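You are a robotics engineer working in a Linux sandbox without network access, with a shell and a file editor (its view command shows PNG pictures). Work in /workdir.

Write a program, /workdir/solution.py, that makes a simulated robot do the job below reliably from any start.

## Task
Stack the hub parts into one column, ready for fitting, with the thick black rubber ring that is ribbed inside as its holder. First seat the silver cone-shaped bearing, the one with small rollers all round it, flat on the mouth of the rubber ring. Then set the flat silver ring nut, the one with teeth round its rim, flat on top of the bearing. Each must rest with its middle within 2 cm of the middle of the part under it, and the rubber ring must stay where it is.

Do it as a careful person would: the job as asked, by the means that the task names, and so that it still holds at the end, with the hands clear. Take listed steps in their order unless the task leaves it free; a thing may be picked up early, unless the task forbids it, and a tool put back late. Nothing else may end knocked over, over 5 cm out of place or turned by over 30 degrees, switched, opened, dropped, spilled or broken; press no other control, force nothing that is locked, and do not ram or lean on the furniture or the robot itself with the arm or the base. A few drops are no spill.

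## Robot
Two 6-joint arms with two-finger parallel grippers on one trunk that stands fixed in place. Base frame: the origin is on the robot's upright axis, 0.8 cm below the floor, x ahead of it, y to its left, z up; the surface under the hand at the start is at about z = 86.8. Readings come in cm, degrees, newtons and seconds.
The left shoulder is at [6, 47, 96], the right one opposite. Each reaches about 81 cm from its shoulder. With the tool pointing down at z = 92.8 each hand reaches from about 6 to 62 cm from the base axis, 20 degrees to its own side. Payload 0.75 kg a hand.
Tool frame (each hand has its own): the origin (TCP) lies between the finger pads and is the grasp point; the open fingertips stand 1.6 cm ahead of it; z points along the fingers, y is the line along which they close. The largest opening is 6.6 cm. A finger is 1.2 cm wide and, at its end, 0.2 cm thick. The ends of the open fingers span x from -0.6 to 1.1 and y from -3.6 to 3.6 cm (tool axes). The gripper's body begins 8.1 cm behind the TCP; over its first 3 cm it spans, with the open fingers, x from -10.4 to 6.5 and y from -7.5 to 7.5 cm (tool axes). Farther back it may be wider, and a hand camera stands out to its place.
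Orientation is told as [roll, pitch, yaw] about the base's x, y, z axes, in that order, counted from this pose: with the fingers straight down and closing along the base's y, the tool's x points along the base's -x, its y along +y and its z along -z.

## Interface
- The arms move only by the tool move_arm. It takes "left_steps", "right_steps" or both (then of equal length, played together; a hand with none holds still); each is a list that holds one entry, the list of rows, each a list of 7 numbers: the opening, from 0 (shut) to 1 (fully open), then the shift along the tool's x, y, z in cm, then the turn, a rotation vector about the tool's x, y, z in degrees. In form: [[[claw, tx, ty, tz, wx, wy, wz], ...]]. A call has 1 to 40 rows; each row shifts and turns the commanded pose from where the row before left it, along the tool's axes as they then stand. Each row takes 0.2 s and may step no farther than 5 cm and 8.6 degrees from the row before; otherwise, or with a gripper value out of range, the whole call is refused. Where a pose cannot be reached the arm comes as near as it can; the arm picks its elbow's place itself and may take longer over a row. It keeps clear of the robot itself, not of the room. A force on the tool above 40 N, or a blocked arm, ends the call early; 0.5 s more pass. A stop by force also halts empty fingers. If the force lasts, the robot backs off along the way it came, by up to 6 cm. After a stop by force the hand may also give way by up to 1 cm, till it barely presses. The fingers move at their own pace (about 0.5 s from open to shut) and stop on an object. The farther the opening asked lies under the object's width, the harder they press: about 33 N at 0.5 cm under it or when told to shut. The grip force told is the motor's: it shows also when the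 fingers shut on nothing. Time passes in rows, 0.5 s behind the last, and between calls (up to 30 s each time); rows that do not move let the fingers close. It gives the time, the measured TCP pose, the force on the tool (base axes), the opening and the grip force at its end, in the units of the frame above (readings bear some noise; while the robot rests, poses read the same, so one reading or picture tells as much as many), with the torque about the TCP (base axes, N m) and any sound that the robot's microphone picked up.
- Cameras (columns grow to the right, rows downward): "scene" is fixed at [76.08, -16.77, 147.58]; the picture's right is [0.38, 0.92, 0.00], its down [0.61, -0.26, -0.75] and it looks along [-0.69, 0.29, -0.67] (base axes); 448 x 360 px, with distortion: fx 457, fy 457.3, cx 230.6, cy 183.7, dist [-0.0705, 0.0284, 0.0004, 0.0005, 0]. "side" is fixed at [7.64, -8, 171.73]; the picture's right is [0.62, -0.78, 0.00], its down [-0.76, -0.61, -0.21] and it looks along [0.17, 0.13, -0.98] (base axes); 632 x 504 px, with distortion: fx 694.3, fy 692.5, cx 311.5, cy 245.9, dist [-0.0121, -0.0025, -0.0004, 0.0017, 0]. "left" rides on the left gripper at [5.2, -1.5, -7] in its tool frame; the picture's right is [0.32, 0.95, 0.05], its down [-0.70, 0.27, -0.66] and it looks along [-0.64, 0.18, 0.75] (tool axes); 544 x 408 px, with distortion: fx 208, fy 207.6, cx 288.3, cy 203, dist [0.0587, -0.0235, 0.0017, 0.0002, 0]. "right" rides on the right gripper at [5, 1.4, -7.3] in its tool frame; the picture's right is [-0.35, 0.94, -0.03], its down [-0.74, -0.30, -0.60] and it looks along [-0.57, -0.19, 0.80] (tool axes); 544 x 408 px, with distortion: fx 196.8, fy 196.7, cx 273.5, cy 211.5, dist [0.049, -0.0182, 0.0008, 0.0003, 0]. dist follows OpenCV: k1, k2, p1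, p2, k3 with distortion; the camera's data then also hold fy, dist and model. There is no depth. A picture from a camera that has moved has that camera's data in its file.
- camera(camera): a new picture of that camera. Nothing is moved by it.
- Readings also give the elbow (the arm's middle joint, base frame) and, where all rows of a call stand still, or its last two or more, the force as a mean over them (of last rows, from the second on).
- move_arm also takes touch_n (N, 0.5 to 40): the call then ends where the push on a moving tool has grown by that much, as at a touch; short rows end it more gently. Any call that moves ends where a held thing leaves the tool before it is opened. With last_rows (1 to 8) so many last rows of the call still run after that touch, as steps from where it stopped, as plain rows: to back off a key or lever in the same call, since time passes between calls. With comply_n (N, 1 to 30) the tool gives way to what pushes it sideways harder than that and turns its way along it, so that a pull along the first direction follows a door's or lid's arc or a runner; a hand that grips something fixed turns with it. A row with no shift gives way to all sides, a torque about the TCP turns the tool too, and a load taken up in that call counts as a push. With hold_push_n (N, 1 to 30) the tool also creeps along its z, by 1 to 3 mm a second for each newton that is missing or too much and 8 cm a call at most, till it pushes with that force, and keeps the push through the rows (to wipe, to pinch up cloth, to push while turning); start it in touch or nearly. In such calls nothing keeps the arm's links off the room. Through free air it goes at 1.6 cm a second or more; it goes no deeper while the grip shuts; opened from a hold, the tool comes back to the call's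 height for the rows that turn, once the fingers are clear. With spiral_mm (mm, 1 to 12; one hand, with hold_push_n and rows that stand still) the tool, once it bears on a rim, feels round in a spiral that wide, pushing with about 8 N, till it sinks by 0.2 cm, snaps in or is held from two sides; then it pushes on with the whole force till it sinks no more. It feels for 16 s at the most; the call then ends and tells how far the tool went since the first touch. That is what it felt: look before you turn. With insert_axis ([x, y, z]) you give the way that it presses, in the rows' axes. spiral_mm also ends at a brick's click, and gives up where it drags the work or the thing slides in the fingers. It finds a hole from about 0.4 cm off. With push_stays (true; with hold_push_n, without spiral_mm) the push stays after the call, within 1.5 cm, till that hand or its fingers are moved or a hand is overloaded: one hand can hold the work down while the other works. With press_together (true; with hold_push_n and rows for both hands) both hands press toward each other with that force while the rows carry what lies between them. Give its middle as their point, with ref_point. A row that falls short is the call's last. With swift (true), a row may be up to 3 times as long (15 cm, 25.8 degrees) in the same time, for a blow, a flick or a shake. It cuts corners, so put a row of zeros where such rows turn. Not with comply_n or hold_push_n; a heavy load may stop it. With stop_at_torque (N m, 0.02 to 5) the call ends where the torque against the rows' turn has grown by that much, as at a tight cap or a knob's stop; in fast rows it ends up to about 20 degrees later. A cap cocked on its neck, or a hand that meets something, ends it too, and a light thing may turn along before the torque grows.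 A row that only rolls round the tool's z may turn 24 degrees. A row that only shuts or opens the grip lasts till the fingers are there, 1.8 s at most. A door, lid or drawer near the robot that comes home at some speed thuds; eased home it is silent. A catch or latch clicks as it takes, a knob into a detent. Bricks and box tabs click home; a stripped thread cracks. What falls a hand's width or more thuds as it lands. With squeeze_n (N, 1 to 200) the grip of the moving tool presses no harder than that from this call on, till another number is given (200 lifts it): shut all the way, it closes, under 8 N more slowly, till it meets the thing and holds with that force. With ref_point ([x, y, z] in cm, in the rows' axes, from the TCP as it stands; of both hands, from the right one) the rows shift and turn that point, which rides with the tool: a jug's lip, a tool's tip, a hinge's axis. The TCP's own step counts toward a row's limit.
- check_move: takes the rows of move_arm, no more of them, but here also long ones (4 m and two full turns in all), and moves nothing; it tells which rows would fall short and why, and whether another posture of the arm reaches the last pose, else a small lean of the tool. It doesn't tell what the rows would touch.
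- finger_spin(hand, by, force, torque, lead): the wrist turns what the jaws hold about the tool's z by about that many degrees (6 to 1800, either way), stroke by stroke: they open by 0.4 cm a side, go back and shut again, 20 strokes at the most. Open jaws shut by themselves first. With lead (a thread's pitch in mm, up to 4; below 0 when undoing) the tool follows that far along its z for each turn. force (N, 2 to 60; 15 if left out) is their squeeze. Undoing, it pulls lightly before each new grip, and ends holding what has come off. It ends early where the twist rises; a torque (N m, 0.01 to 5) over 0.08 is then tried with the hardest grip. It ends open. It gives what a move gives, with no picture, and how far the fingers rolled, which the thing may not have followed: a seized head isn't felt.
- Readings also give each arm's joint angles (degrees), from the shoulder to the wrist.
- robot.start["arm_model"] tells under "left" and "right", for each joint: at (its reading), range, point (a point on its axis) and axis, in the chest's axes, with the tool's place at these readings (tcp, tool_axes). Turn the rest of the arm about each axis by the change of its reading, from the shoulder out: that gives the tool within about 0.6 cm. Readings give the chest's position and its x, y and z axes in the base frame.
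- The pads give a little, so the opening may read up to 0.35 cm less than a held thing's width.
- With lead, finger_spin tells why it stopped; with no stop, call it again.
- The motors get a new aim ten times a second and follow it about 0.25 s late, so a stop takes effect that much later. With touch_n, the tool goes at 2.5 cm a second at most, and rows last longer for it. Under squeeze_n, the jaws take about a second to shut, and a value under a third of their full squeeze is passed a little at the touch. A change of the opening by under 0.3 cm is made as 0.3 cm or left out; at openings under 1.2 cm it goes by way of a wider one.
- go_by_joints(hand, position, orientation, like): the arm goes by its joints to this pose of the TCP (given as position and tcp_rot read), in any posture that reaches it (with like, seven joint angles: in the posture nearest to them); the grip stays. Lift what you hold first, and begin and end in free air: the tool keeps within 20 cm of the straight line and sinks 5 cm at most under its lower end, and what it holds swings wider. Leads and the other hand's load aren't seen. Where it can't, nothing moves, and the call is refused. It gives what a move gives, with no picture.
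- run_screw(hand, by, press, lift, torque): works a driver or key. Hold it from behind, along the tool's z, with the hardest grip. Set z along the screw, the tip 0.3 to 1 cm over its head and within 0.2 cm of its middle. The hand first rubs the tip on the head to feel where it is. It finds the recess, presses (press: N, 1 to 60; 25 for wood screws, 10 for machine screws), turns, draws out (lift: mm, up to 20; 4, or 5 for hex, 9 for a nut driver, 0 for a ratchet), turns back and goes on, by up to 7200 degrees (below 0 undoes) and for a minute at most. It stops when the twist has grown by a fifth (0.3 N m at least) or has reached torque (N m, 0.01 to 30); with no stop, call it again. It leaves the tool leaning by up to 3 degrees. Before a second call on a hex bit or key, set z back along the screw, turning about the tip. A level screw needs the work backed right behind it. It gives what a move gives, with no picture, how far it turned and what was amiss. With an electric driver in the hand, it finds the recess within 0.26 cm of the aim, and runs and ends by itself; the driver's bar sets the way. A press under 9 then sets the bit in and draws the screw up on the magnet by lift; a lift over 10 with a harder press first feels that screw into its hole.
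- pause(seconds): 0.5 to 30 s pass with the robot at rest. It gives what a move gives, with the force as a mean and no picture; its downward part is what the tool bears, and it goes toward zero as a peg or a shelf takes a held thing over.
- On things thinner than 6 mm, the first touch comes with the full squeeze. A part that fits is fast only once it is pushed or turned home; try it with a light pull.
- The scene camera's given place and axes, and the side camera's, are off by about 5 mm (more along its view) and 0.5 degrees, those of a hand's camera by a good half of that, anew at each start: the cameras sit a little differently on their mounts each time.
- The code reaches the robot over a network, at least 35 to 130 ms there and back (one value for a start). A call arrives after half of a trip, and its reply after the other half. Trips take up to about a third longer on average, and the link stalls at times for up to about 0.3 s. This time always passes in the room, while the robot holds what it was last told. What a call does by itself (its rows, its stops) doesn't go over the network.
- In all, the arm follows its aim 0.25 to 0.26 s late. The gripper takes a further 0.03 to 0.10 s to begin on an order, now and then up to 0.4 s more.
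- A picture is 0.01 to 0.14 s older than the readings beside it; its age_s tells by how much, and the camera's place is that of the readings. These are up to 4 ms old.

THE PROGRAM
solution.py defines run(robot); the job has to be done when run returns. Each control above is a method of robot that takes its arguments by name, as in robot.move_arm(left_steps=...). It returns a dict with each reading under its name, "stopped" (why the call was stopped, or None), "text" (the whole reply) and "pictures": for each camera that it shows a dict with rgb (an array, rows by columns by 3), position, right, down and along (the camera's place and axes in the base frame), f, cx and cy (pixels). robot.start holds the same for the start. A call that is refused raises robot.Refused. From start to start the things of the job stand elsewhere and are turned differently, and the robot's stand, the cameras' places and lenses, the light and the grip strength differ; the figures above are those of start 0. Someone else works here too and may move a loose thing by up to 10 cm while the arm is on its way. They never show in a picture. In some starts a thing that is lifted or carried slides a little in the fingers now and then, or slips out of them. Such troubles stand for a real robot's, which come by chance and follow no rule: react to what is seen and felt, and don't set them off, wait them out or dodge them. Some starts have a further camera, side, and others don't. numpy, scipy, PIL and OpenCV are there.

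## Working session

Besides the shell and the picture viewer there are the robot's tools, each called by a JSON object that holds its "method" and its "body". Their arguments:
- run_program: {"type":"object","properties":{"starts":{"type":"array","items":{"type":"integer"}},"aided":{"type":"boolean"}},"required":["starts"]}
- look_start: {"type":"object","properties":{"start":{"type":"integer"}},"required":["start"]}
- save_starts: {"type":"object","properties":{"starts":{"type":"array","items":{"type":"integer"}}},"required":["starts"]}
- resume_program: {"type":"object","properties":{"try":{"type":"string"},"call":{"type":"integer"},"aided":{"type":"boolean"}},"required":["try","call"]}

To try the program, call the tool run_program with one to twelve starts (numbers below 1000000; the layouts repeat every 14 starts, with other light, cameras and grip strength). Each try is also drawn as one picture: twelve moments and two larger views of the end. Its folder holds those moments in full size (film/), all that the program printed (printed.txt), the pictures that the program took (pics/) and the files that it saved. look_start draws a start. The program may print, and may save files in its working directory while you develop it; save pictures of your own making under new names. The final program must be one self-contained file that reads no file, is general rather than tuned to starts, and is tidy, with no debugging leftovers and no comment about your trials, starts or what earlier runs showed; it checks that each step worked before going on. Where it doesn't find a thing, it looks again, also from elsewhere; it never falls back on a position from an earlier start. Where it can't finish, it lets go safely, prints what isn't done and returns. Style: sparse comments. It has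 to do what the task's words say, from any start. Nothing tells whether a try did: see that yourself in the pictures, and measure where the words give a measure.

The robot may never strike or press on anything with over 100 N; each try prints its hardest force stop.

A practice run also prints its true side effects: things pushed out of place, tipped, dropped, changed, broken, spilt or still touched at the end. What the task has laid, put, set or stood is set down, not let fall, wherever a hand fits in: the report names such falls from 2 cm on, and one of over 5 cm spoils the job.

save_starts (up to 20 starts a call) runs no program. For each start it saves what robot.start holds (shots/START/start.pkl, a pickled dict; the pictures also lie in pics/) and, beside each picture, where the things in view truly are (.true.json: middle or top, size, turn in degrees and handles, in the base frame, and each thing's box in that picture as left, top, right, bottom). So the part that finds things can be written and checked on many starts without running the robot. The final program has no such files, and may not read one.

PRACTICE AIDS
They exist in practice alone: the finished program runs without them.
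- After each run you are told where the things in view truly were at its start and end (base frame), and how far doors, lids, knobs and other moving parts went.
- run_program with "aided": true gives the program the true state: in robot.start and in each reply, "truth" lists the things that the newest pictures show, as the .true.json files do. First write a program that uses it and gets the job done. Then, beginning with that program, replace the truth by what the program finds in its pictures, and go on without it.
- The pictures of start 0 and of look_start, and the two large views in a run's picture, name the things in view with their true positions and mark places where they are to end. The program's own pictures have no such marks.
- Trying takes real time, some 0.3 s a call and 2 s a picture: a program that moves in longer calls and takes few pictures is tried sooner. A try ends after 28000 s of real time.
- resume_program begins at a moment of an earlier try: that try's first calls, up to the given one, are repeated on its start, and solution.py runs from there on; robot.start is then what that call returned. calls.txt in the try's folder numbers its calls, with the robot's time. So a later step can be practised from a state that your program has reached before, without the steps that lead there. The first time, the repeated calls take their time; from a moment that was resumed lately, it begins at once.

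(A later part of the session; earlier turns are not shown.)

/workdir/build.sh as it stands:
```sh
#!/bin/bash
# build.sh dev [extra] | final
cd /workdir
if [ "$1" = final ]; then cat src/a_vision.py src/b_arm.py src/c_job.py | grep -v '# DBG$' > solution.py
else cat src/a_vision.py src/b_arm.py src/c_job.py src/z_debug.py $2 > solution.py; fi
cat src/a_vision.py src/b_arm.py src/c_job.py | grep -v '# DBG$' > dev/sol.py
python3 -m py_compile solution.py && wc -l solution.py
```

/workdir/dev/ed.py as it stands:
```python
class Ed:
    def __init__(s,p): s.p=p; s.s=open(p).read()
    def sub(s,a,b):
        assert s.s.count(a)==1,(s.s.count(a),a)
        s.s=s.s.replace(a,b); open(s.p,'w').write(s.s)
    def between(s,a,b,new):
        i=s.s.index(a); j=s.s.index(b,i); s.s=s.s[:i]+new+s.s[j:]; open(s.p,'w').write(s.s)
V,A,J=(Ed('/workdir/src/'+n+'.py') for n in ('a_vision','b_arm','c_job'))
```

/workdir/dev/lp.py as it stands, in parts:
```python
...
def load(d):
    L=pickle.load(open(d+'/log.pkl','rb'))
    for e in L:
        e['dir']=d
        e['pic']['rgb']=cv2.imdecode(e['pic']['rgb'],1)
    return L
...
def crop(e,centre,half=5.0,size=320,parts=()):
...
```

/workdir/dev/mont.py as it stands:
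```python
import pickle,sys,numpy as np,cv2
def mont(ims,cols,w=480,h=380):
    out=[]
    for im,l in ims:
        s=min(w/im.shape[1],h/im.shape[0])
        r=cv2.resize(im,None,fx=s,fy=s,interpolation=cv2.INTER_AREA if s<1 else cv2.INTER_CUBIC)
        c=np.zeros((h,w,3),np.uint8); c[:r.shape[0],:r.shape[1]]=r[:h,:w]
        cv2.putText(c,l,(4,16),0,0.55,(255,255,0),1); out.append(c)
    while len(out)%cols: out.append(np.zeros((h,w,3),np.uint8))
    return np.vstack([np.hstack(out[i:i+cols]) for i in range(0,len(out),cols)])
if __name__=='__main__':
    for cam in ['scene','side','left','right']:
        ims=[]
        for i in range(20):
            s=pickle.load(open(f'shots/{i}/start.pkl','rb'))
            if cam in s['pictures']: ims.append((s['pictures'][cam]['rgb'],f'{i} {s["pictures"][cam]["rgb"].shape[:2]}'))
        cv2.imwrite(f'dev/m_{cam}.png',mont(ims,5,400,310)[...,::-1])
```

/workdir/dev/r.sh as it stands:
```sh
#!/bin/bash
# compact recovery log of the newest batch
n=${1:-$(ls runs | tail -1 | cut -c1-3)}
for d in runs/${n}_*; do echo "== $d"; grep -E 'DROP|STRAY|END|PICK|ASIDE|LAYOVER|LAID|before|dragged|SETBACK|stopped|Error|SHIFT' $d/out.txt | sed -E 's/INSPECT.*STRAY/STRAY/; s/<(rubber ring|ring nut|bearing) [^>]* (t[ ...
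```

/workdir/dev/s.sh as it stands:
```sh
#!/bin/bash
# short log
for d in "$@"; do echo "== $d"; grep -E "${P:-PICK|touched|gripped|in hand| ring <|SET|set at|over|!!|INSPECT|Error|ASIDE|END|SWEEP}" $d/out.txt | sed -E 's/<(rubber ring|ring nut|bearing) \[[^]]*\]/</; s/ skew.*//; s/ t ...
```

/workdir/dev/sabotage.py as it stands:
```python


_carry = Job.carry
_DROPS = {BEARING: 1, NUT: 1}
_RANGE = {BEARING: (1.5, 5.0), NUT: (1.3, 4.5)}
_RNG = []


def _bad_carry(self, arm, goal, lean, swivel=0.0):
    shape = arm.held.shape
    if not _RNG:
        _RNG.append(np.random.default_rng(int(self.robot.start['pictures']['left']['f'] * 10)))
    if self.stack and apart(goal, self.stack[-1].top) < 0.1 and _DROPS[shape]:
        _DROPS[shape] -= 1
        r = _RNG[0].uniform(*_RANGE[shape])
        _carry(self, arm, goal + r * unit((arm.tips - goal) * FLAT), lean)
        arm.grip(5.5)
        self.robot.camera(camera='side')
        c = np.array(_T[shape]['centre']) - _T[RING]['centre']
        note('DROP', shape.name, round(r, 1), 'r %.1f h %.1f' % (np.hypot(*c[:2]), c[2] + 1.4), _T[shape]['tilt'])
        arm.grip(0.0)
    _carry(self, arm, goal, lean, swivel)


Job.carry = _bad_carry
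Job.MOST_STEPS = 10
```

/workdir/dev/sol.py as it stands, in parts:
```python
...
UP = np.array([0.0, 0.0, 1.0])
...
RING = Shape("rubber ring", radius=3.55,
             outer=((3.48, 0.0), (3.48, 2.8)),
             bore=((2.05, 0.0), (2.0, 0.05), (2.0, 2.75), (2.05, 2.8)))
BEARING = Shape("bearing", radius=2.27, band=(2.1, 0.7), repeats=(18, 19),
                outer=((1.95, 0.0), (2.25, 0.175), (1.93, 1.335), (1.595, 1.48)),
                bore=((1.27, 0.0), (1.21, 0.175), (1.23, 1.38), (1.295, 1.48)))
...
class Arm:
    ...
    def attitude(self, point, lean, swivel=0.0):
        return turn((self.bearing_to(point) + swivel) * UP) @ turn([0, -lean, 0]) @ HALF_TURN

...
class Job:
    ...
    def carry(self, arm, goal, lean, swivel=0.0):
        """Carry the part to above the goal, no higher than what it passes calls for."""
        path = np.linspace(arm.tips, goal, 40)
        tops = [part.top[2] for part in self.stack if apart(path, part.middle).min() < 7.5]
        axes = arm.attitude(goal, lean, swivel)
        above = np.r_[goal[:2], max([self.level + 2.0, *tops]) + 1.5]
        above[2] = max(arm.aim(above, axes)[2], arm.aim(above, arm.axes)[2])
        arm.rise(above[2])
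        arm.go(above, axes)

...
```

{"method": "run_program", "body": {"starts": [1,4,9,13,22], "aided": true}}

```text
start 1: the program ran to its end; ended at 128 s after 121 calls; force stops 0; side effects: none; picture: runs/026_start1/film.png
truly, at the start (base frame, cm): taper roller bearing middle [50.0, 18.8, 87.2], turned -65.0 degrees; ribbed rubber ring middle [36.1, 4.2, 87.8], turned 60.0 degrees; toothed ring nut middle [53.8, -10.3, 87.0], turned 132.0 degrees; rusty stud hook middle [62.3, 11.6, 87.6], turned -108.0 degrees; push-fit air connector middle [65.3, -15.2, 87.8], turned 166.0 degrees; rusty mounting plate middle [65.4, -8.8, 87.1], turned -58.0 degrees; long guard bracket middle [65.4, 7.6, 87.3], turned -145.0 degrees; adjustable link rod middle [67.7, 3.9, 87.4], turned 130.0 degrees; stepped clamp middle [68.8, 20.0, 87.1], turned 10.0 degrees; parts scale tare button middle [59.0, 44.4, 88.4], slid to -0.0 (shut 0.0, open 0.2); grey mounting plate middle [73.4, -3.6, 87.3], turned 63.0 degrees; air tube middle [72.7, -22.8, 87.0]; bolt gauge block middle [59.3, -44.3, 88.9], turned -91.0 degrees
truly, at the end (base frame, cm): taper roller bearing middle [36.0, 4.3, 90.0], turned -88.0 degrees; ribbed rubber ring middle [36.1, 4.2, 87.8], turned 60.0 degrees; toothed ring nut middle [35.9, 4.4, 91.3], turned 158.0 degrees; parts scale tare button middle [59.0, 44.4, 88.4], slid to -0.0 (shut 0.0, open 0.2); bolt gauge block middle [59.3, -44.3, 88.9], turned -91.0 degrees; eight millimetre washer middle [56.7, -54.1, 86.9], turned 77.0 degrees; eight millimetre washer middle [59.1, -53.7, 86.9], turned -101.0 degrees; sorting tray middle [59.1, -57.8, 88.2], turned -89.0 degrees; six by twenty hex bolt middle [68.2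, -41.3, 87.2], turned 102.0 degrees; parts scale middle [67.5, 50.1, 87.3], turned -89.0 degrees; rusty stud hook middle [62.3, 11.6, 87.6], turned -108.0 degrees; six by twenty hex bolt middle [70.9, -41.2, 87.2], turned -79.0 degrees; sorting tray middle [70.3, -44.5, 88.2], turned -93.0 degrees; push-fit air connector middle [65.3, -15.2, 87.8], turned 166.0 degrees; eight millimetre washer middle [61.8, -61.8, 86.9], turned -101.0 degrees; stepped clamp middle [68.8, 20.0, 87.1], turned 10.0 degrees
truly, parts that move: parts scale tare button slides from 0 (shut) to 2 (open) mm: -0 at the start, -0 to -0 on the way, -0 at the end
Setback: the bearing is no longer where it was
Setback: the ring nut is no longer where it was
Done: the bearing sits on the rubber ring, and the ring nut on the bearing.

start 4: the program ran to its end; ended at 149 s after 131 calls; force stops 0; side effects: none; picture: runs/026_start4/film.png
truly, at the start (base frame, cm): taper roller bearing middle [47.6, 17.1, 86.3], turned 30.0 degrees; ribbed rubber ring middle [35.7, -1.1, 86.9], turned 40.0 degrees; toothed ring nut middle [45.5, -17.9, 86.1], turned -9.0 degrees; scouring pad middle [35.3, 73.5, 86.0]; grease brush middle [35.9, 88.5, 86.4], turned -6.0 degrees; grease tin middle [51.3, 74.4, 87.5], turned -90.0 degrees; spray bottle middle [57.4, 89.4, 99.0], turned -70.0 degrees; cleaner timer dial middle [66.8, 62.4, 91.8], turned to 0.0 degrees (shut 0.0, open 180.0); cleaner power switch middle [67.8, 73.9, 91.5], turned to -9.0 degrees (shut -9.0, open 9.0); cleaner start button middle [68.0, 68.8, 91.3], slid to -0.0 (shut 0.0, open 0.2); parts scale tare button middle [52.8, 40.1, 87.4], slid to -0.0 (shut 0.0, open 0.2); vice jaw middle [26.7, 109.5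, 91.8], slid to 0.0 (shut 0.0, open 8.0); parts scale middle [61.2, 45.9, 86.4], turned -88.0 degrees; push-fit air connector middle [59.9, -19.5, 86.9], turned 166.0 degrees; rusty mounting plate middle [59.9, -13.0, 86.1], turned -57.0 degrees; cleaner lid middle [77.1, 67.3, 103.1], turned to -0.0 degrees (shut 0.0, open 105.0)
truly, at the end (base frame, cm): taper roller bearing middle [35.8, -1.1, 89.0], turned 7.0 degrees; ribbed rubber ring middle [35.7, -1.1, 86.9], turned 40.0 degrees; toothed ring nut middle [36.0, -1.3, 90.3], turned 12.0 degrees; parts scale tare button middle [52.8, 40.1, 87.4], slid to -0.0 (shut 0.0, open 0.2); bolt gauge block middle [54.3, -48.6, 88.0], turned -90.0 degrees; parts scale middle [61.2, 45.9, 86.4], turned -88.0 degrees; six by twenty hex bolt middle [63.2, -45.6, 86.3], turned 102.0 degrees; push-fit air connector middle [59.9, -19.5, 86.9], turned 166.0 degrees; sorting tray middle [54.3, -62.1, 87.3], turned -88.0 degrees; six by twenty hex bolt middle [65.9, -45.4, 86.3], turned -78.0 degrees; sorting tray middle [65.3, -48.7, 87.3], turned -92.0 degrees; stepped clamp middle [63.7, 19.2, 86.1], turned 59.0 degrees; air tube middle [67.4, -27.0, 86.1]; six by twenty hex bolt middle [68.2, -45.5, 86.3], turned 93.0 degrees; rusty mounting plate middle [59.9, -13.0, 86.1], turned -57.0 degrees; scouring pad middle [35.3, 73.5, 86.0]
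truly, parts that move: cleaner timer dial turns from 0 (shut) to 180 (open) degrees: 0 at the start, 0 to 0 on the way, 0 at the end; cleaner power switch turns from -9 (shut) to 9 (open) degrees: -9 at the start, -9 to -9 on the way, -9 at the end; cleaner start button slides from 0 (shut) to 2 (open) mm: -0 at the start, -0 to -0 on the way, -0 at the end; parts scale tare button slides from 0 (shut) to 2 (open) mm: -0 at the start, -0 to -0 on the way, -0 at the end; vice jaw slides from 0 (shut) to 80 (open) mm: 0 at the start, 0 to 0 on the way, 0 at the end; cleaner lid turns from 0 (shut) to 105 (open) degrees: -0 at the start, -0 to -0 on the way, -0 at the end
Setback: the ring nut is no longer where it was
Done: the bearing sits on the rubber ring, and the ring nut on the bearing.

start 9: the program ran to its end; ended at 173 s after 165 calls; force stops 0; side effects: none; picture: runs/026_start9/film.png
truly, at the start (base frame, cm): taper roller bearing middle [46.6, 18.4, 86.1], turned 2.0 degrees; ribbed rubber ring middle [44.4, -2.1, 86.8], turned -152.0 degrees; toothed ring nut middle [48.1, -15.2, 86.0], turned 146.0 degrees; rusty mounting plate middle [63.2, -19.5, 86.0], turned -62.0 degrees; push-fit air connector middle [62.6, -26.0, 86.8], turned 162.0 degrees; rusty stud hook middle [62.1, 0.3, 86.5], turned -109.0 degrees; long guard bracket middle [63.4, -3.9, 86.3], turned -147.0 degrees; adjustable link rod middle [66.3, -7.0, 86.4], turned 126.0 degrees; parts scale tare button middle [59.0, 35.6, 87.3], slid to -0.0 (shut 0.0, open 0.2); stepped clamp middle [69.1, 10.8, 86.0], turned -7.0 degrees; grey mounting plate middle [73.8, -13.6, 86.2], turned 67.0 degrees
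truly, at the end (base frame, cm): taper roller bearing middle [44.5, -2.3, 88.9], turned -3.0 degrees; ribbed rubber ring middle [44.4, -2.1, 86.8], turned -152.0 degrees; toothed ring nut middle [44.6, -2.3, 90.2], turned 157.0 degrees; parts scale tare button middle [59.0, 35.6, 87.3], slid to -0.0 (shut 0.0, open 0.2); bolt gauge block middle [54.8, -54.6, 87.9], turned -95.0 degrees; push-fit air connector middle [62.6, -26.0, 86.8], turned 162.0 degrees; scouring pad middle [45.4, 68.6, 85.9]; rusty mounting plate middle [63.2, -19.5, 86.0], turned -62.0 degrees; parts scale middle [68.7, 38.8, 86.3], turned -104.0 degrees; air tube middle [69.6, -34.0, 86.0]; sorting tray middle [53.7, -68.0, 87.2], turned -93.0 degrees; sorting tray middle [65.8, -55.5, 87.2], turned -97.0 degrees
truly, parts that move: parts scale tare button slides from 0 (shut) to 2 (open) mm: -0 at the start, -0 to -0 on the way, -0 at the end
Setback: the bearing has come loose in the fingers
Setback: the ring nut is no longer where it was
Done: the bearing sits on the rubber ring, and the ring nut on the bearing.

start 13: the program ran to its end; ended at 195 s after 186 calls; force stops 0; side effects: none; picture: runs/026_start13/film.png
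truly, at the start (base frame, cm): taper roller bearing middle [45.0, 22.9, 86.9], turned 17.0 degrees; ribbed rubber ring middle [37.1, 12.5, 87.6], turned -64.0 degrees; toothed ring nut middle [34.2, -14.7, 86.8], turned 151.0 degrees; rusty stud hook middle [62.3, 16.1, 87.3], turned -118.0 degrees; stepped clamp middle [65.7, 25.3, 86.8], turned 21.0 degrees; long guard bracket middle [63.2, 10.2, 87.1], turned -137.0 degrees; push-fit air connector middle [66.2, -12.4, 87.5], turned 174.0 degrees; rusty mounting plate middle [65.4, -5.9, 86.8], turned -50.0 degrees; adjustable link rod middle [66.0, 6.9, 87.2], turned 138.0 degrees; channel bracket middle [69.4, 33.6, 88.0], turned 154.0 degrees; slide clip middle [72.0, 20.4, 86.7], turned -139.0 degrees; rod end middle [70.6, 12.0, 87.0], turned 138.0 degrees; parts scale middle [59.9, 51.9, 87.1], turned -82.0 degrees; amber reflector middle [75.8, 13.4, 86.6], turned -109.0 degrees; tall panel bracket middle [78.8, 32.5, 88.0], turned -140.0 degrees; tall panel bracket middle [80.2, 22.0, 88.0], turned 90.0 degrees
truly, at the end (base frame, cm): taper roller bearing middle [37.3, 12.6, 89.7], turned 5.0 degrees; ribbed rubber ring middle [37.1, 12.5, 87.6], turned -64.0 degrees; toothed ring nut middle [37.4, 12.7, 91.0], turned 162.0 degrees; bolt gauge block middle [64.3, -42.0, 88.7], turned -83.0 degrees; stepped clamp middle [65.7, 25.3, 86.8], turned 21.0 degrees; rusty stud hook middle [62.3, 16.1, 87.3], turned -118.0 degrees; channel bracket middle [69.4, 33.6, 88.0], turned 154.0 degrees; sorting tray middle [66.0, -55.4, 87.9], turned -81.0 degrees
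truly, parts that move: parts scale tare button slides from 0 (shut) to 2 (open) mm: -0 at the start, -0 to -0 on the way, -0 at the end
Setback: the rubber ring is no longer where it was
Done: the bearing sits on the rubber ring, and the ring nut on the bearing.

start 22: the program ran to its end; ended at 238 s after 222 calls; force stops 0; side effects: none; picture: runs/026_start22/film.png
truly, at the start (base frame, cm): taper roller bearing middle [28.4, 24.1, 86.8], turned 35.0 degrees; ribbed rubber ring middle [36.7, 13.1, 87.5], turned -61.0 degrees; toothed ring nut middle [44.3, -12.5, 86.6], turned 166.0 degrees; rusty stud hook middle [60.0, 19.6, 87.2], turned -126.0 degrees; push-fit air connector middle [64.4, -11.2, 87.4], turned 173.0 degrees; parts scale tare button middle [55.2, 43.2, 88.0], slid to -0.0 (shut 0.0, open 0.2); rusty mounting plate middle [63.7, -4.7, 86.7], turned -51.0 degrees; long guard bracket middle [61.7, 11.5, 87.0], turned -138.0 degrees; adjustable link rod middle [64.4, 8.2, 87.1], turned 137.0 degrees; stepped clamp middle [68.2, 27.5, 86.7], turned 22.0 degrees; grey mounting plate middle [70.0, 2.2, 86.9], turned 73.0 degrees; rod end middle [69.2, 13.2, 86.8], turned 137.0 degrees; slide clip middle [71.9, 21.0, 86.6], turned -162.0 degrees; parts scale middle [57.5, 53.2, 87.0], turned -46.0 degrees; air tube middle [72.6, -17.7, 86.6]; channel bracket middle [72.9, 35.7, 87.9], turned 88.0 degrees
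truly, at the end (base frame, cm): taper roller bearing middle [36.7, 12.9, 89.6], turned 32.0 degrees; ribbed rubber ring middle [36.7, 13.0, 87.5], turned -61.0 degrees; toothed ring nut middle [36.7, 13.0, 90.9], turned -160.0 degrees; parts scale tare button middle [55.2, 43.2, 88.0], slid to -0.0 (shut 0.0, open 0.2); bolt gauge block middle [62.0, -40.7, 88.6], turned -84.0 degrees; parts scale middle [57.5, 53.2, 87.0], turned -46.0 degrees; rusty stud hook middle [60.0, 19.6, 87.2], turned -126.0 degrees; sorting tray middle [63.4, -54.1, 87.8], turned -82.0 degrees; stepped clamp middle [68.2, 27.5, 86.7], turned 22.0 degrees; long guard bracket middle [61.7, 11.5, 87.0], turned -138.0 degrees; channel bracket middle [72.9, 35.7, 87.9], turned 88.0 degrees; sorting tray middle [73.0, -39.5, 87.8], turned -86.0 degrees; push-fit air connector middle [64.4, -11.2, 87.4], turned 173.0 degrees
truly, parts that move: parts scale tare button slides from 0 (shut) to 2 (open) mm: -0 at the start, -0 to -0 on the way, -0 at the end
Setback: the bearing is no longer where it was
Setback: the rubber ring is no longer where it was
Done: the bearing sits on the rubber ring, and the ring nut on the bearing.
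```

```bash
cd /workdir && dev/r.sh 026; P='in hand|SET|SHIFT|ASIDE|gripped' W=150 dev/s.sh runs/026_start9 runs/026_start13
```

```text
== runs/026_start1
0 SHIFT lead rubber ring [-3.3 2.7 0. ]|6 SHIFT pick bearing [-3.7 0. 0. ]|6 PICK left t0 0 0|8 SB bearing is no longer where it was|19 PICK left t0 0 0|61 SHIFT lead nut [-1.4 -3.5 0. ]|65 SHIFT pick nut [-0.8 -6.7 0. ]|65 PICK right t0 15 0|67 SB nut is no longer where it was|78 PICK right t0 18 0|121 END 3 ([-0.1, 0.1, 2.2], 0) ([-0.1, 0.1, 1.3], 0)
== runs/026_start13
0 SHIFT lead rubber ring [-5.6 4.6 0. ]|9 SHIFT lead bearing [-5.2 0. 0. ]|21 PICK left t0 0 0|42 SHIFT stack bearing [-1.2 -5.0 0. ]|48 SB rubber ring is no longer where it was|49 ASIDE [48. 16. 86.2] -0.7|81 PICK left t0 0 0|135 SHIFT pick nut [-1.9 2.3 0. ]|135 PICK right t0 28 0|186 END 3 ([0.2, 0.1, 2.1], 2) ([0.1, 0.1, 1.3], 2)
== runs/026_start22
12 SHIFT pick bearing [-1.1 -9.6 0. ]|12 PICK left t0 0 0|17 SB bearing is no longer where it was|34 PICK left t0 0 0|54 SHIFT stack bearing [-1.0 8.2 0. ]|57 SB rubber ring is no longer where it was|58 ASIDE [42. 24. 85.9] -0.2|87 PICK left t0 0 0|126 SHIFT lead nut [-0.9 -7.8 0. ]|135 SHIFT pick nut [-2.0 1.6 0. ]|135 PICK right t0 0 0|151 ASIDE [34. -2. 85.9] -0.2|170 LAID 1 0|174 PICK left t0 10 0|222 END 3 ([0.0, -0.1, 2.1], 1) ([0.0, 0.1, 1.3], 1)
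== runs/026_start4
0 SHIFT lead rubber ring [-0.3 -3.0 0. ]|12 SHIFT lead bearing [-0.6 -5.4 0. ]|19 PICK left t0 1 0|62 SHIFT lead nut [-4.2 5.0 0. ]|70 SHIFT pick nut [-3.7 -4.5 0. ]|70 PICK right t0 2 0|72 SB nut is no longer where it was|88 PICK right t0 3 0|131 END 3 ([0.1, 0.0, 2.1], 1) ([0.2, -0.2, 1.3], 1)
== runs/026_start9
0 SHIFT lead rubber ring [-2.5 -2.1 0. ]|4 SHIFT lead bearing [-5.0 2.6 0. ]|7 PICK left t0 16 0|28 SHIFT stack bearing [-1.3 -3.2 0. ]|31 SB bearing has come loose in the fingers|32 ASIDE [42. 12. 85.4] 16.8|59 PICK left t0 14 0|108 SHIFT pick nut [-2.4 -5.9 0. ]|108 PICK right t0 12 0|110 SB nut is no longer where it was|121 PICK right t0 10 0|165 END 3 ([0.1, -0.2, 2.1], 2) ([0.1, 0.0, 1.3], 2)
== runs/026_start9
0 SHIFT lead rubber ring [-2.59 -2.13 0. ]
4 SHIFT lead bearing [-5.07 2.64 0. ]
25 gripped 0.01 9.4 4.51
28 in hand < tilt [-0.2 -3.6] sc 0.93 d [-0.23 0.61 0.08] t4> tool [0.79 -0.07 1.84] [-17.05 -3.46] -0.11
28 SHIFT stack bearing [-1.31 -3.25 0. ]
28 SET [42.86 -5.03 88.29] 25.0
31 in hand < tilt [-9.8 2.2] sc 0.65 d [0.06 0.81 0.02] t11> tool [0.67 -0.07 1.96] [-16.48 -5.88] -0.19
31 SETBACK the bearing has come loose in the fingers
32 ASIDE [42. 12. 85.49] 16.805411104581317
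76 gripped 0.01 9.9 4.43
79 in hand < tilt [0.2 0.6] sc 0.94 d [-0.03 0.62 -0.01] t0> tool [0.66 0.04 1.76] [-13.68 0.19] 0.0
79 SET [43.42 -1.08 88.75] 19.0
82 in hand < tilt [-3.7 3.9] sc 0.86 d [-0.04 0.65 0.03] t5> tool [0.67 -0.03 1.75] [-13.96 -0.06] 0.0
85 in hand < tilt [2.1 2.1] sc 0.84 d [-0.1 0.85 0.09] t3> tool [0.85 -0.02 1.74] [-18. 3.03] -0.03
87 in hand < tilt [0.3 4.2] sc 0.84 d [0.01 0.72 -0.02] t4> tool [0.78 -0.01 1.8 ] [-17.43 3.07] -0.03
96 in hand < tilt [0.3 2.1] sc 0.80 d [0.1 0.74 -0.01] t2> tool [0.76 -0.04 1.83] [-19.73 1.56] -0.03
108 SHIFT pick ring nut [-2.4 -5.94 0. ]
110 SETBACK the ring nut is no longer where it was
138 gripped -0.13 5.2 4.16
141 in hand < tilt [-0.7 -0.3] sc 0.98 d [-0.23 0.1 0.12] t0> tool [0.65 0.01 1.64] [-9.63 0.32] 0.0
141 SET [44.16 -2.24 89.73] 15.0
144 in hand < tilt [-3.8 -2.9] sc 1.00 d [-0.27 0.09 0.1 ] t4> tool [0.66 0.04 1.63] [-9.81 0.36] 0.0
147 in hand < tilt [-3.5 -3.6] sc 0.87 d [-0.34 0.08 0.06] t5> tool [0.67 0.01 1.63] [-9.98 0.19] 0.0
155 in hand < tilt [-3.4 -3.4] sc 0.88 d [-0.32 0.07 0.03] t5> tool [0.68 0.03 1.61] [-11.79 0.13] 0.0
== runs/026_start13
0 SHIFT lead rubber ring [-5.66 4.67 0. ]
9 SHIFT lead bearing [-5.2 0. 0. ]
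39 gripped -0.11 5.6 4.47
42 in hand < tilt [0.3 -0.5] sc 0.92 d [-0.34 -0.56 0.1 ] t1> tool [0.4 -0.02 1.58] [0.55 -0.36] 0.0
42 SHIFT stack bearing [-1.28 -5.03 0. ]
42 SET [35.88 6.86 89.08] -0.5525682995731537
45 in hand < tilt [-0.6 -0. ] sc 0.89 d [-0.31 -0.75 0.02] t0> tool [0.36 -0.03 1.57] [0.71 -0.5 ] 0.0
48 in hand < tilt [-0.5 -0.2] sc 0.90 d [-0.44 -0.9 -0.06] t0> tool [0.39 -0.03 1.56] [0.71 -0.21] 0.0
48 SETBACK the rubber ring is no longer where it was
49 ASIDE [48. 16. 86.28] -0.7097734613259803
97 gripped -0.15 9.1 4.44
100 in hand < tilt [-0.1 -0.7] sc 0.89 d [-0.32 -0.71 0.07] t1> tool [0.58 -0.02 1.55] [-0.26 -0.79] 0.0
100 SET [36.53 11.71 88.9 ] 0.25686907484668964
103 in hand < tilt [-0.6 -0.5] sc 0.97 d [-0.37 -0.8 0.12] t1> tool [0.58 -0.04 1.53] [-0.28 -0.88] 0.0
106 in hand < tilt [-0.6 -1. ] sc 0.89 d [-0.41 -0.87 0.03] t1> tool [0.62 -0.02 1.54] [-0.74 -0.96] 0.0
114 in hand < tilt [-0.7 -0.2] sc 0.90 d [-0.47 -0.9 0.04] t1> tool [0.6 -0.03 1.55] [-0.75 -0.48] 0.0
117 in hand < tilt [-2.4 -5.3] sc 0.84 d [-0.53 -0.78 0.12] t6> tool [0.63 -0.09 1.62] [-2.85 -5.07] -0.06
123 in hand < tilt [-3.9 -4.1] sc 0.78 d [-0.39 -0.86 0.07] t6> tool [0.54 -0.03 1.68] [-0.8 -5.63] -0.06
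135 SHIFT pick ring nut [-1.98 2.37 0. ]
155 gripped -0.03 9.3 4.16
158 in hand < tilt [0.5 -0.3] sc 0.99 d [-0.09 -0.26 -0.14] t1> tool [0.86 -0.01 1.71] [-27.18 -0.15] 0.0
158 SET [36.81 11.62 90.43] 33.0
161 in hand < tilt [-2.6 -3.4] sc 0.98 d [0.06 -0.39 -0.03] t4> tool [0.86 -0.03 1.71] [-27.31 0.03] 0.0
164 in hand < tilt [-2.5 -3.5] sc 0.85 d [-0.01 -0.33 -0.06] t4> tool [0.9 -0.01 1.68] [-27.05 0.01] 0.0
166 in hand < tilt [-3.3 -5.9] sc 0.92 d [0.05 -0.27 -0.06] t6> tool [0.85 -0.01 1.7 ] [-26.93 0.24] 0.0
175 in hand < tilt [0. -0.5] sc 0.73 d [-0.1 -0.4 -0.02] t1> tool [0.99 0.02 1.57] [-32.89 -0.48] 0.02
```

```bash
cd /workdir && PYTHONPATH=dev python3 - <<'E'
from ed import *
J.sub('''        axes = arm.attitude(goal, lean, swivel)
        above = np.r_[goal[:2], max([self.level + 2.0, *tops]) + 1.5]
''','''        tops.append(self.level + (2.0 if self.stack else RING.height + BEARING.height))
        axes = arm.attitude(goal, lean, swivel)
        above = np.r_[goal[:2], max(tops) + 1.5]
''')
E
sed -i 's/Job.MOST_STEPS = 10/Job.MOST_STEPS = 12/' dev/sabotage.py; ./build.sh dev dev/sabotage.py
```

```text
1284 solution.py
```

{"method": "run_program", "body": {"starts": [31,36,2,5,12], "aided": true}}

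```text
start 31: the program ran to its end; ended at 234 s after 214 calls; force stops 0; side effects: none; picture: runs/027_start31/film.png
truly, at the start (base frame, cm): taper roller bearing middle [38.5, 14.7, 87.3], turned 11.0 degrees; ribbed rubber ring middle [37.1, 2.0, 88.0], turned 80.0 degrees; toothed ring nut middle [52.9, -5.4, 87.1], turned 83.0 degrees; push-fit air connector middle [65.1, -14.7, 87.9], turned 166.0 degrees; rusty mounting plate middle [65.2, -8.2, 87.2], turned -58.0 degrees; long guard bracket middle [63.2, 7.8, 87.5], turned -142.0 degrees; bolt gauge block middle [54.6, -41.4, 89.1], turned -92.0 degrees; rusty stud hook middle [67.0, 15.4, 87.7], turned -159.0 degrees; adjustable link rod middle [67.5, 4.5, 87.6], turned 130.0 degrees; stepped clamp middle [70.1, 22.7, 87.2], turned 30.0 degrees; air tube middle [72.5, -22.2, 87.1]; grey mounting plate middle [73.7, -0.3, 87.4], turned 56.0 degrees
truly, at the end (base frame, cm): taper roller bearing middle [37.1, 1.9, 90.1], turned -3.0 degrees; ribbed rubber ring middle [37.1, 1.9, 88.0], turned 80.0 degrees; toothed ring nut middle [37.1, 2.2, 91.4], turned 148.0 degrees; bolt gauge block middle [54.6, -41.4, 89.1], turned -92.0 degrees; sorting tray middle [58.9, -57.2, 88.3], turned -89.0 degrees; sorting tray middle [70.1, -43.9, 88.3], turned -93.0 degrees; eight millimetre washer middle [61.7, -61.2, 87.0], turned -101.0 degrees; push-fit air connector middle [65.1, -14.7, 87.9], turned 166.0 degrees; stepped clamp middle [70.1, 22.7, 87.2], turned 30.0 degrees
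truly, parts that move: parts scale tare button slides from 0 (shut) to 2 (open) mm: -0 at the start, -0 to -0 on the way, -0 at the end
Setback: the bearing left the fingers
Setback: the ring nut left the fingers
Done: the bearing sits on the rubber ring, and the ring nut on the bearing.

start 36: the program ran to its end; ended at 485 s after 386 calls; force stops 0; side effects: none; picture: runs/027_start36/film.png
truly, at the start (base frame, cm): taper roller bearing middle [28.4, 24.1, 86.8], turned 35.0 degrees; ribbed rubber ring middle [36.7, 13.1, 87.5], turned -61.0 degrees; toothed ring nut middle [44.3, -12.5, 86.6], turned 166.0 degrees; rusty stud hook middle [60.0, 19.6, 87.2], turned -126.0 degrees; parts scale tare button middle [55.2, 43.2, 88.0], slid to -0.0 (shut 0.0, open 0.2); long guard bracket middle [61.7, 11.5, 87.0], turned -138.0 degrees; adjustable link rod middle [64.4, 8.2, 87.1], turned 137.0 degrees; stepped clamp middle [68.2, 27.5, 86.7], turned 22.0 degrees; rusty mounting plate middle [63.7, -4.7, 86.7], turned -51.0 degrees; push-fit air connector middle [64.4, -11.2, 87.4], turned 173.0 degrees; rod end middle [69.2, 13.2, 86.8], turned 137.0 degrees; parts scale middle [57.5, 53.2, 87.0], turned -46.0 degrees; slide clip middle [71.9, 21.0, 86.6], turned -162.0 degrees
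truly, at the end (base frame, cm): taper roller bearing middle [36.8, 13.0, 89.6], turned 37.0 degrees; ribbed rubber ring middle [36.7, 13.0, 87.5], turned -62.0 degrees; toothed ring nut middle [36.9, 13.0, 90.9], turned -67.0 degrees; bolt gauge block middle [62.0, -40.7, 88.6], turned -84.0 degrees; parts scale middle [57.5, 53.2, 87.0], turned -46.0 degrees; rusty stud hook middle [60.0, 19.6, 87.2], turned -126.0 degrees; sorting tray middle [63.4, -54.1, 87.8], turned -82.0 degrees; stepped clamp middle [68.2, 27.5, 86.7], turned 22.0 degrees; long guard bracket middle [61.7, 11.5, 87.0], turned -138.0 degrees; sorting tray middle [73.0, -39.5, 87.8], turned -86.0 degrees; channel bracket middle [72.9, 35.7, 87.9], turned 88.0 degrees; push-fit air connector middle [64.4, -11.2, 87.4], turned 173.0 degrees
truly, parts that move: parts scale tare button slides from 0 (shut) to 2 (open) mm: -0 at the start, -0 to -0 on the way, -0 at the end
Setback: the bearing left the fingers
Setback: the ring nut left the fingers
Setback: the ring nut is nowhere to be seen
Setback: the fingers do not get down beside the ring nut
Setback: the fingers do not get down beside the ring nut
Setback: the fingers do not get down beside the ring nut
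Setback: the fingers missed the ring nut
Done: the bearing sits on the rubber ring, and the ring nut on the bearing.

start 2: the program ran to its end; ended at 260 s after 260 calls; force stops 0; side effects: none; picture: runs/027_start2/film.png
truly, at the start (base frame, cm): taper roller bearing middle [40.1, 15.7, 87.6], turned -34.0 degrees; ribbed rubber ring middle [41.5, 3.4, 88.3], turned 47.0 degrees; toothed ring nut middle [41.6, -7.4, 87.4], turned 126.0 degrees; rusty stud hook middle [61.7, 19.1, 88.0], turned -113.0 degrees; push-fit air connector middle [64.6, -12.2, 88.2], turned 170.0 degrees; rusty mounting plate middle [64.2, -5.7, 87.5], turned -54.0 degrees; long guard bracket middle [62.9, 10.6, 87.8], turned -140.0 degrees; bolt gauge block middle [59.6, -40.1, 89.4], turned -92.0 degrees; stepped clamp middle [68.8, 29.7, 87.5], turned -11.0 degrees; adjustable link rod middle [65.5, 7.1, 87.9], turned 134.0 degrees; air tube middle [72.6, -19.1, 87.4]; slide clip middle [72.3, 20.2, 87.4], turned -142.0 degrees; rod end middle [70.4, 12.0, 87.6], turned 134.0 degrees; parts scale middle [61.7, 53.2, 87.8], turned -85.0 degrees
truly, at the end (base frame, cm): taper roller bearing middle [41.5, 3.3, 90.4], turned 1.0 degrees; ribbed rubber ring middle [41.5, 3.4, 88.3], turned 47.0 degrees; toothed ring nut middle [41.7, -1.0, 89.1], turned 144.0 degrees; bolt gauge block middle [59.6, -40.1, 89.4], turned -92.0 degrees; rusty stud hook middle [61.7, 19.1, 88.0], turned -113.0 degrees; sorting tray middle [61.8, -55.0, 88.6], turned -85.0 degrees; stepped clamp middle [68.8, 29.7, 87.5], turned -11.0 degrees; sorting tray middle [71.9, -40.9, 88.6], turned -89.0 degrees; push-fit air connector middle [64.6, -12.2, 88.2], turned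 170.0 degrees
truly, parts that move: parts scale tare button slides from 0 (shut) to 2 (open) mm: -0 at the start, -0 to -0 on the way, -0 at the end
Setback: the bearing left the fingers
Setback: the ring nut left the fingers
Setback: the ring nut is no longer where it was
Setback: the ring nut is no longer where it was
Setback: the ring nut is no longer where it was
Setback: the ring nut is no longer where it was
Setback: the ring nut is no longer where it was
Setback: the ring nut is no longer where it was
Setback: the ring nut is no longer where it was
Setback: the ring nut is no longer where it was
Setback: the ring nut is no longer where it was
Not done: the ring nut is not seen on the stack.

start 5: the program ran to its end; ended at 363 s after 294 calls; force stops 0; side effects: none; picture: runs/027_start5/film.png
truly, at the start (base frame, cm): taper roller bearing middle [47.2, 19.6, 85.8], turned 53.0 degrees; ribbed rubber ring middle [39.5, 4.7, 86.5], turned -91.0 degrees; toothed ring nut middle [37.3, -10.1, 85.6], turned -88.0 degrees; rusty mounting plate middle [61.6, -10.3, 85.7], turned -59.0 degrees; push-fit air connector middle [61.4, -16.8, 86.4], turned 164.0 degrees; parts scale tare button middle [56.2, 44.6, 87.0], slid to -0.0 (shut 0.0, open 0.2); rusty stud hook middle [60.4, 8.0, 86.2], turned -80.0 degrees; stepped clamp middle [66.6, 20.1, 85.7], turned 28.0 degrees; adjustable link rod middle [64.2, 2.3, 86.1], turned 129.0 degrees; long guard bracket middle [62.0, 6.0, 86.0], turned -146.0 degrees; grey mounting plate middle [69.4, -2.8, 85.9], turned 44.0 degrees; channel bracket middle [73.2, 27.1, 86.9], turned 70.0 degrees; slide clip middle [72.3, 14.7, 85.6], turned -148.0 degrees; rod end middle [69.6, 6.6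, 85.8], turned 129.0 degrees; air tube middle [68.6, -24.5, 85.6]; parts scale middle [65.4, 49.0, 86.0], turned -97.0 degrees
truly, at the end (base frame, cm): taper roller bearing middle [39.5, 4.7, 88.6], turned 105.0 degrees; ribbed rubber ring middle [39.6, 4.6, 86.5], turned -88.0 degrees; toothed ring nut middle [39.6, 4.8, 89.9], turned 95.0 degrees; bolt gauge block middle [54.8, -45.7, 87.6], turned -92.0 degrees; parts scale tare button middle [56.2, 44.6, 87.0], slid to -0.0 (shut 0.0, open 0.2); sorting tray middle [54.2, -59.1, 86.8], turned -90.0 degrees; six by twenty hex bolt middle [66.4, -42.9, 85.9], turned -80.0 degrees; sorting tray middle [65.8, -46.1, 86.8], turned -94.0 degrees; parts scale middle [65.4, 49.0, 86.0], turned -97.0 degrees; push-fit air connector middle [61.4, -16.8, 86.4], turned 164.0 degrees; six by twenty hex bolt middle [68.7, -43.0, 85.9], turned 91.0 degrees; stepped clamp middle [66.6, 20.1, 85.7], turned 28.0 degrees; air tube middle [68.6, -24.5, 85.6]; rusty stud hook middle [60.4, 8.0, 86.2], turned -80.0 degrees; rusty mounting plate middle [61.6, -10.3, 85.7], turned -59.0 degrees; sorting tray middle [65.2, -59.6, 86.8], turned -92.0 degrees
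truly, parts that move: parts scale tare button slides from 0 (shut) to 2 (open) mm: -0 at the start, -0 to -0 on the way, -0 at the end
Setback: the bearing left the fingers
Setback: the ring nut left the fingers
Setback: the ring nut is nowhere to be seen
Setback: the fingers missed the ring nut
Done: the bearing sits on the rubber ring, and the ring nut on the bearing.

start 12: the program ran to its end; ended at 268 s after 220 calls; force stops 0; side effects: none; picture: runs/027_start12/film.png
truly, at the start (base frame, cm): taper roller bearing middle [36.6, 24.0, 86.9], turned -146.0 degrees; ribbed rubber ring middle [34.7, 8.1, 87.5], turned 124.0 degrees; toothed ring nut middle [46.4, -14.1, 86.7], turned 171.0 degrees; parts scale tare button middle [54.5, 51.2, 88.1], slid to -0.0 (shut 0.0, open 0.2); rusty stud hook middle [62.1, 20.1, 87.3], turned -111.0 degrees; stepped clamp middle [71.6, 31.9, 86.8], turned -4.0 degrees; long guard bracket middle [65.4, 12.9, 87.0], turned -140.0 degrees; parts scale middle [64.1, 54.7, 87.0], turned -103.0 degrees; slide clip middle [74.8, 22.5, 86.6], turned -142.0 degrees; adjustable link rod middle [68.0, 9.4, 87.1], turned 134.0 degrees; rod end middle [72.9, 14.3, 86.9], turned 134.0 degrees; amber reflector middle [78.9, 18.5, 86.5], turned -142.0 degrees; tall panel bracket middle [83.1, 31.9, 87.9], turned -143.0 degrees
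truly, at the end (base frame, cm): taper roller bearing middle [34.8, 8.2, 89.7], turned -110.0 degrees; ribbed rubber ring middle [34.7, 8.1, 87.5], turned 124.0 degrees; toothed ring nut middle [34.7, 8.2, 91.0], turned 139.0 degrees; parts scale tare button middle [54.5, 51.2, 88.1], slid to -0.0 (shut 0.0, open 0.2); bolt gauge block middle [61.6, -32.6, 88.6], turned -139.0 degrees; rusty stud hook middle [62.1, 20.1, 87.3], turned -111.0 degrees; sorting tray middle [64.3, -52.7, 87.9], turned -84.0 degrees; parts scale middle [64.1, 54.7, 87.0], turned -103.0 degrees; stepped clamp middle [71.6, 31.9, 86.8], turned -4.0 degrees; six by twenty hex bolt middle [72.1, -35.6, 86.9], turned 106.0 degrees
truly, parts that move: parts scale tare button slides from 0 (shut) to 2 (open) mm: -0 at the start, -0 to -0 on the way, -0 at the end
Setback: the bearing left the fingers
Setback: the ring nut left the fingers
Done: the bearing sits on the rubber ring, and the ring nut on the bearing.
```

```bash
cd /workdir && W=1000 dev/r.sh 027; grep -v ' go [lr]' runs/027_start2/out.txt | grep -A16 'DROP ring' | sed -E 's/<(rubber ring|ring nut|bearing) /</g' | cut -c1-230
```

```text
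== runs/027_start12
15 PICK left t0 0 0|41 DROP bearing 2.8 r 3.3 h 3.6 0|42 SB bearing lost|47 STRAY t0|47 PICK left t0 0 -50|89 PICK right t0 19 0|118 DROP nut 1.7 r 9.1 h 0.6 180|119 SB nut lost|133 PICK right t180 35 0|154 LAYOVER [48. -6. 86.1] 48 -45 180|161 b t97|165 dragged t14 0.3 -4.8|173 LAID 2 0|177 PICK right t0 19 0|220 END 3 ([0.1, 0.1, 2.2], 2) ([-0.1, 0.0, 1.3], 2)
== runs/027_start2
15 PICK left t0 5 0|41 DROP bearing 2.2 r 2.2 h 3.5 0|42 SB bearing lost|46 STRAY t0|46 PICK left t0 8 -40|107 PICK right t0 17 0|132 DROP nut 3.4 r 4.4 h 2.2 62|133 SB nut lost|137 STRAY t62|137 PICK right t62 17 30|152 SB nut is no longer where it was|155 STRAY t62|155 PICK right t62 19 30|160 SB nut is no longer where it was|163 STRAY t62|163 PICK right t62 19 30|178 SB nut is no longer where it was|181 STRAY t62|181 PICK right t62 19 40|188 SB nut is no longer where it was|191 STRAY t62|191 PICK right t62 17 30|208 SB nut is no longer where it was|216 STRAY t62|216 PICK right t62 22 40|220 SB nut is no longer where it was|222 STRAY t62|222 PICK right t62 18 40|229 SB nut is no longer where it was|232 STRAY t62|232 PICK right t62 17 30|239 SB nut is no longer where it was|242 STRAY t62|242 PICK right t62 17 30|256 SB nut is no longer where it was|260 END 2 ([0.0, -0.1, 2.1], 2) ([0.2, -4.3, -1.3], 62)
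== runs/027_start31
8 PICK left t0 4 0|35 DROP bearing 2.3 r 2.0 h 3.5 0|36 SB bearing lost|40 STRAY t0|40 PICK left t0 6 0|81 PICK right t0 23 0|109 DROP nut 3.7 r 11.7 h 0.5 180|110 SB nut lost|123 PICK right t180 35 0|144 LAYOVER [52. -14. 86.9] 48 45 180|151 b t92|155 dragged t31 0.1 -4.1|163 LAID 0 0|167 PICK right t0 10 0|214 END 3 ([0.0, 0.0, 2.1], 1) ([0.0, 0.3, 1.3], 1)
== runs/027_start36
13 PICK left t0 0 0|40 DROP bearing 2.4 r 3.0 h 3.5 0|41 SB bearing lost|46 STRAY t0|46 PICK left t0 0 -10|87 PICK right t0 0 0|106 ASIDE [34. -2. 86.0] 0.0|124 LAID 1 0|132 PICK left t0 10 0|162 DROP nut 1.7 r 1.9 h 4.5 33|163 SB nut lost|200 SB nut is nowhere to be seen|202 STRAY t33|202 PICK left t33 0 120|217 SB fingers do not get down beside the nut|221 STRAY t33|221 PICK left t33 0 120|238 SB fingers do not get down beside the nut|242 STRAY t33|242 PICK left t33 0 120|257 SB fingers do not get down beside the nut|261 STRAY t33|261 PICK left t33 0 120|279 SB fingers missed the nut|295 PICK right t180 35 0|315 LAYOVER [42. -2. 86.0] 48 -45 180|322 b t96|326 dragged t24 0.2 -4.0|334 LAID 1 0|338 PICK left t0 19 0|386 END 3 ([0.1, 0.0, 2.1], 1) ([0.1, 0.0, 1.3], 1)
== runs/027_start5
7 PICK left t0 0 0|35 DROP bearing 2.8 r 2.7 h 3.5 0|36 SB bearing lost|40 STRAY t0|40 PICK left t0 0 -70|86 PICK right t0 15 0|124 DROP nut 2.8 r 4.4 h 2.2 63|125 SB nut lost|168 SB nut is nowhere to be seen|172 STRAY t63|172 PICK right t63 8 0|184 SB fingers missed the nut|200 PICK right t180 35 -30|220 LAYOVER [32. -10. 85.3] 48 45 180|227 b t104|231 dragged t49 0.3 8.3|239 LAID 1 0|243 PICK right t0 16 -30|294 END 3 ([-0.1, 0.1, 2.1], 1) ([0.1, 0.1, 1.3], 1)
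132 DROP ring nut 3.4 r 4.4 h 2.2 62
133 SETBACK the ring nut left the fingers
137 ring <[40.9 4.41 87.45] tilt [-0. -0.] sc 0.87 d [-0.6 1.01 0.55] t0> None
137 seat <[41.02 4.27 90.11] tilt [-0.1 3.1] sc 0.60 d [-0.48 1.01 0.45] t2> [0.12 -0.14 -0.14] 0.28
137 INSPECT 2 <[40.93 4.15 90.25] tilt [0. 0.] sc 0.00 d [-0.57 0.85 0.59] t2> [0.02 -0.27 0. ] STRAY <[40.77 0.45 89.55] tilt [-1. -50.4] sc 0.63 d [-0.94 0.95 0.72] t62>
137 PICK right <[40.77 0.45 89.55] tilt [-1. -50.4] sc 0.63 d [-0.94 0.95 0.72] t62> 17 30
142 follow <[41.26 0.32 89.19] tilt [-1. -50.4] sc 0.61 d [-0.45 0.82 0.36] t62>
144 follow <[41.33 0.44 89.11] tilt [-1. -50.4] sc 0.54 d [-0.38 0.95 0.28] t62>
146 follow <[41.29 0.42 89.07] tilt [-1. -50.4] sc 0.58 d [-0.42 0.92 0.24] t62>
152 follow <[41.38 1. 88.71] tilt [-1. -50.4] sc 0.49 d [-0.33 1.51 -0.12] t62>
152 SETBACK the ring nut is no longer where it was
155 ring <[40.84 4.36 87.51] tilt [-0. -0.] sc 0.77 d [-0.66 0.96 0.61] t0> None
155 seat <[41.02 4.24 90.2 ] tilt [-2.2 2.4] sc 0.66 d [-0.51 0.97 0.54] t2> [0.17 -0.12 -0.11] 0.31
155 INSPECT 2 <[40.94 4.15 90.31] tilt [0. 0.] sc 0.00 d [-0.56 0.85 0.65] t2> [0.1 -0.21 0. ] STRAY <[40.74 0.41 89.57] tilt [-1.4 -50.3] sc 0.58 d [-0.97 0.92 0.74] t62>
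155 PICK right <[40.74 0.41 89.57] tilt [-1.4 -50.3] sc 0.58 d [-0.97 0.92 0.74] t62> 19 30
160 follow <[40.98 0.73 87.08] tilt [-3.1 -38.8] sc 0.30 d [-0.75 1.35 -1.6 ] t62>
160 SETBACK the ring nut is no longer where it was
```

```bash
cd /workdir && cat > dev/v2.py <<'E'
import sys
sys.path.insert(0,'dev')
from lp import *
ims=[]
for a in sys.argv[1:]:
    d,ns=a.split(':'); L=load('runs/'+d)
    for e in L:
        if str(e['n']) in ns.split(',') and 'eye' in e:
            c=np.array(e['truth']['ring nut']['centre'])+e['stack'][0][1]+1.4*UP-e['truth']['rubber ring']['centre']
            ims.append((crop(e,c,5.5,280),f"{d[-7:]} {e['n']} {e['tags'][0]}"))
cv2.imwrite('/workdir/dev/p.png',mont(ims,min(len(ims),5),280,280))
E
grep -v ' go [lr]' runs/027_start5/out.txt | awk '$1>=124 && $1<=184' | grep -E 'INSPECT|follow|touched|gripped' | sed -E 's/<(rubber ring|ring nut|bearing) /</g; s/INSPECT 2 <[^>]*>/INS/' | cut -c1-170; python3 dev/v2.py 027_start2:137,140,142,146,152 027_start5:129,131,133,172,174,175,176,178,180,182
```

```text
129 INS [-0.06 0.12 0. ]
132 INS [-0.08 0.02 0. ]
134 INS [-0.11 0.16 0. ]
172 INS [-0.05 0.12 0. ] STRAY <[37.41 0.22 87.44] tilt [-27.2 -43.5] sc 0.62 d [0.34 -1.01 0.39] t63>
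174 follow <[37.03 0.35 87.48] tilt [-27.2 -43.5] sc 0.67 d [-0.03 -0.88 0.43] t63>
176 follow <[37.09 0.34 87.39] tilt [-27.2 -43.5] sc 0.66 d [0.02 -0.88 0.34] t63>
178 follow <[37.07 0.34 87.38] tilt [-27.2 -43.5] sc 0.65 d [0. -0.89 0.33] t63>
182 follow <[37.09 0.39 87.27] tilt [-27.2 -43.5] sc 0.67 d [0.02 -0.84 0.22] t63>
182 touched [-0.19 0.04 0.03] -0.05 skew [0.95 -2.16 -0.01]
183 gripped -0.25 4.0 0.0
```

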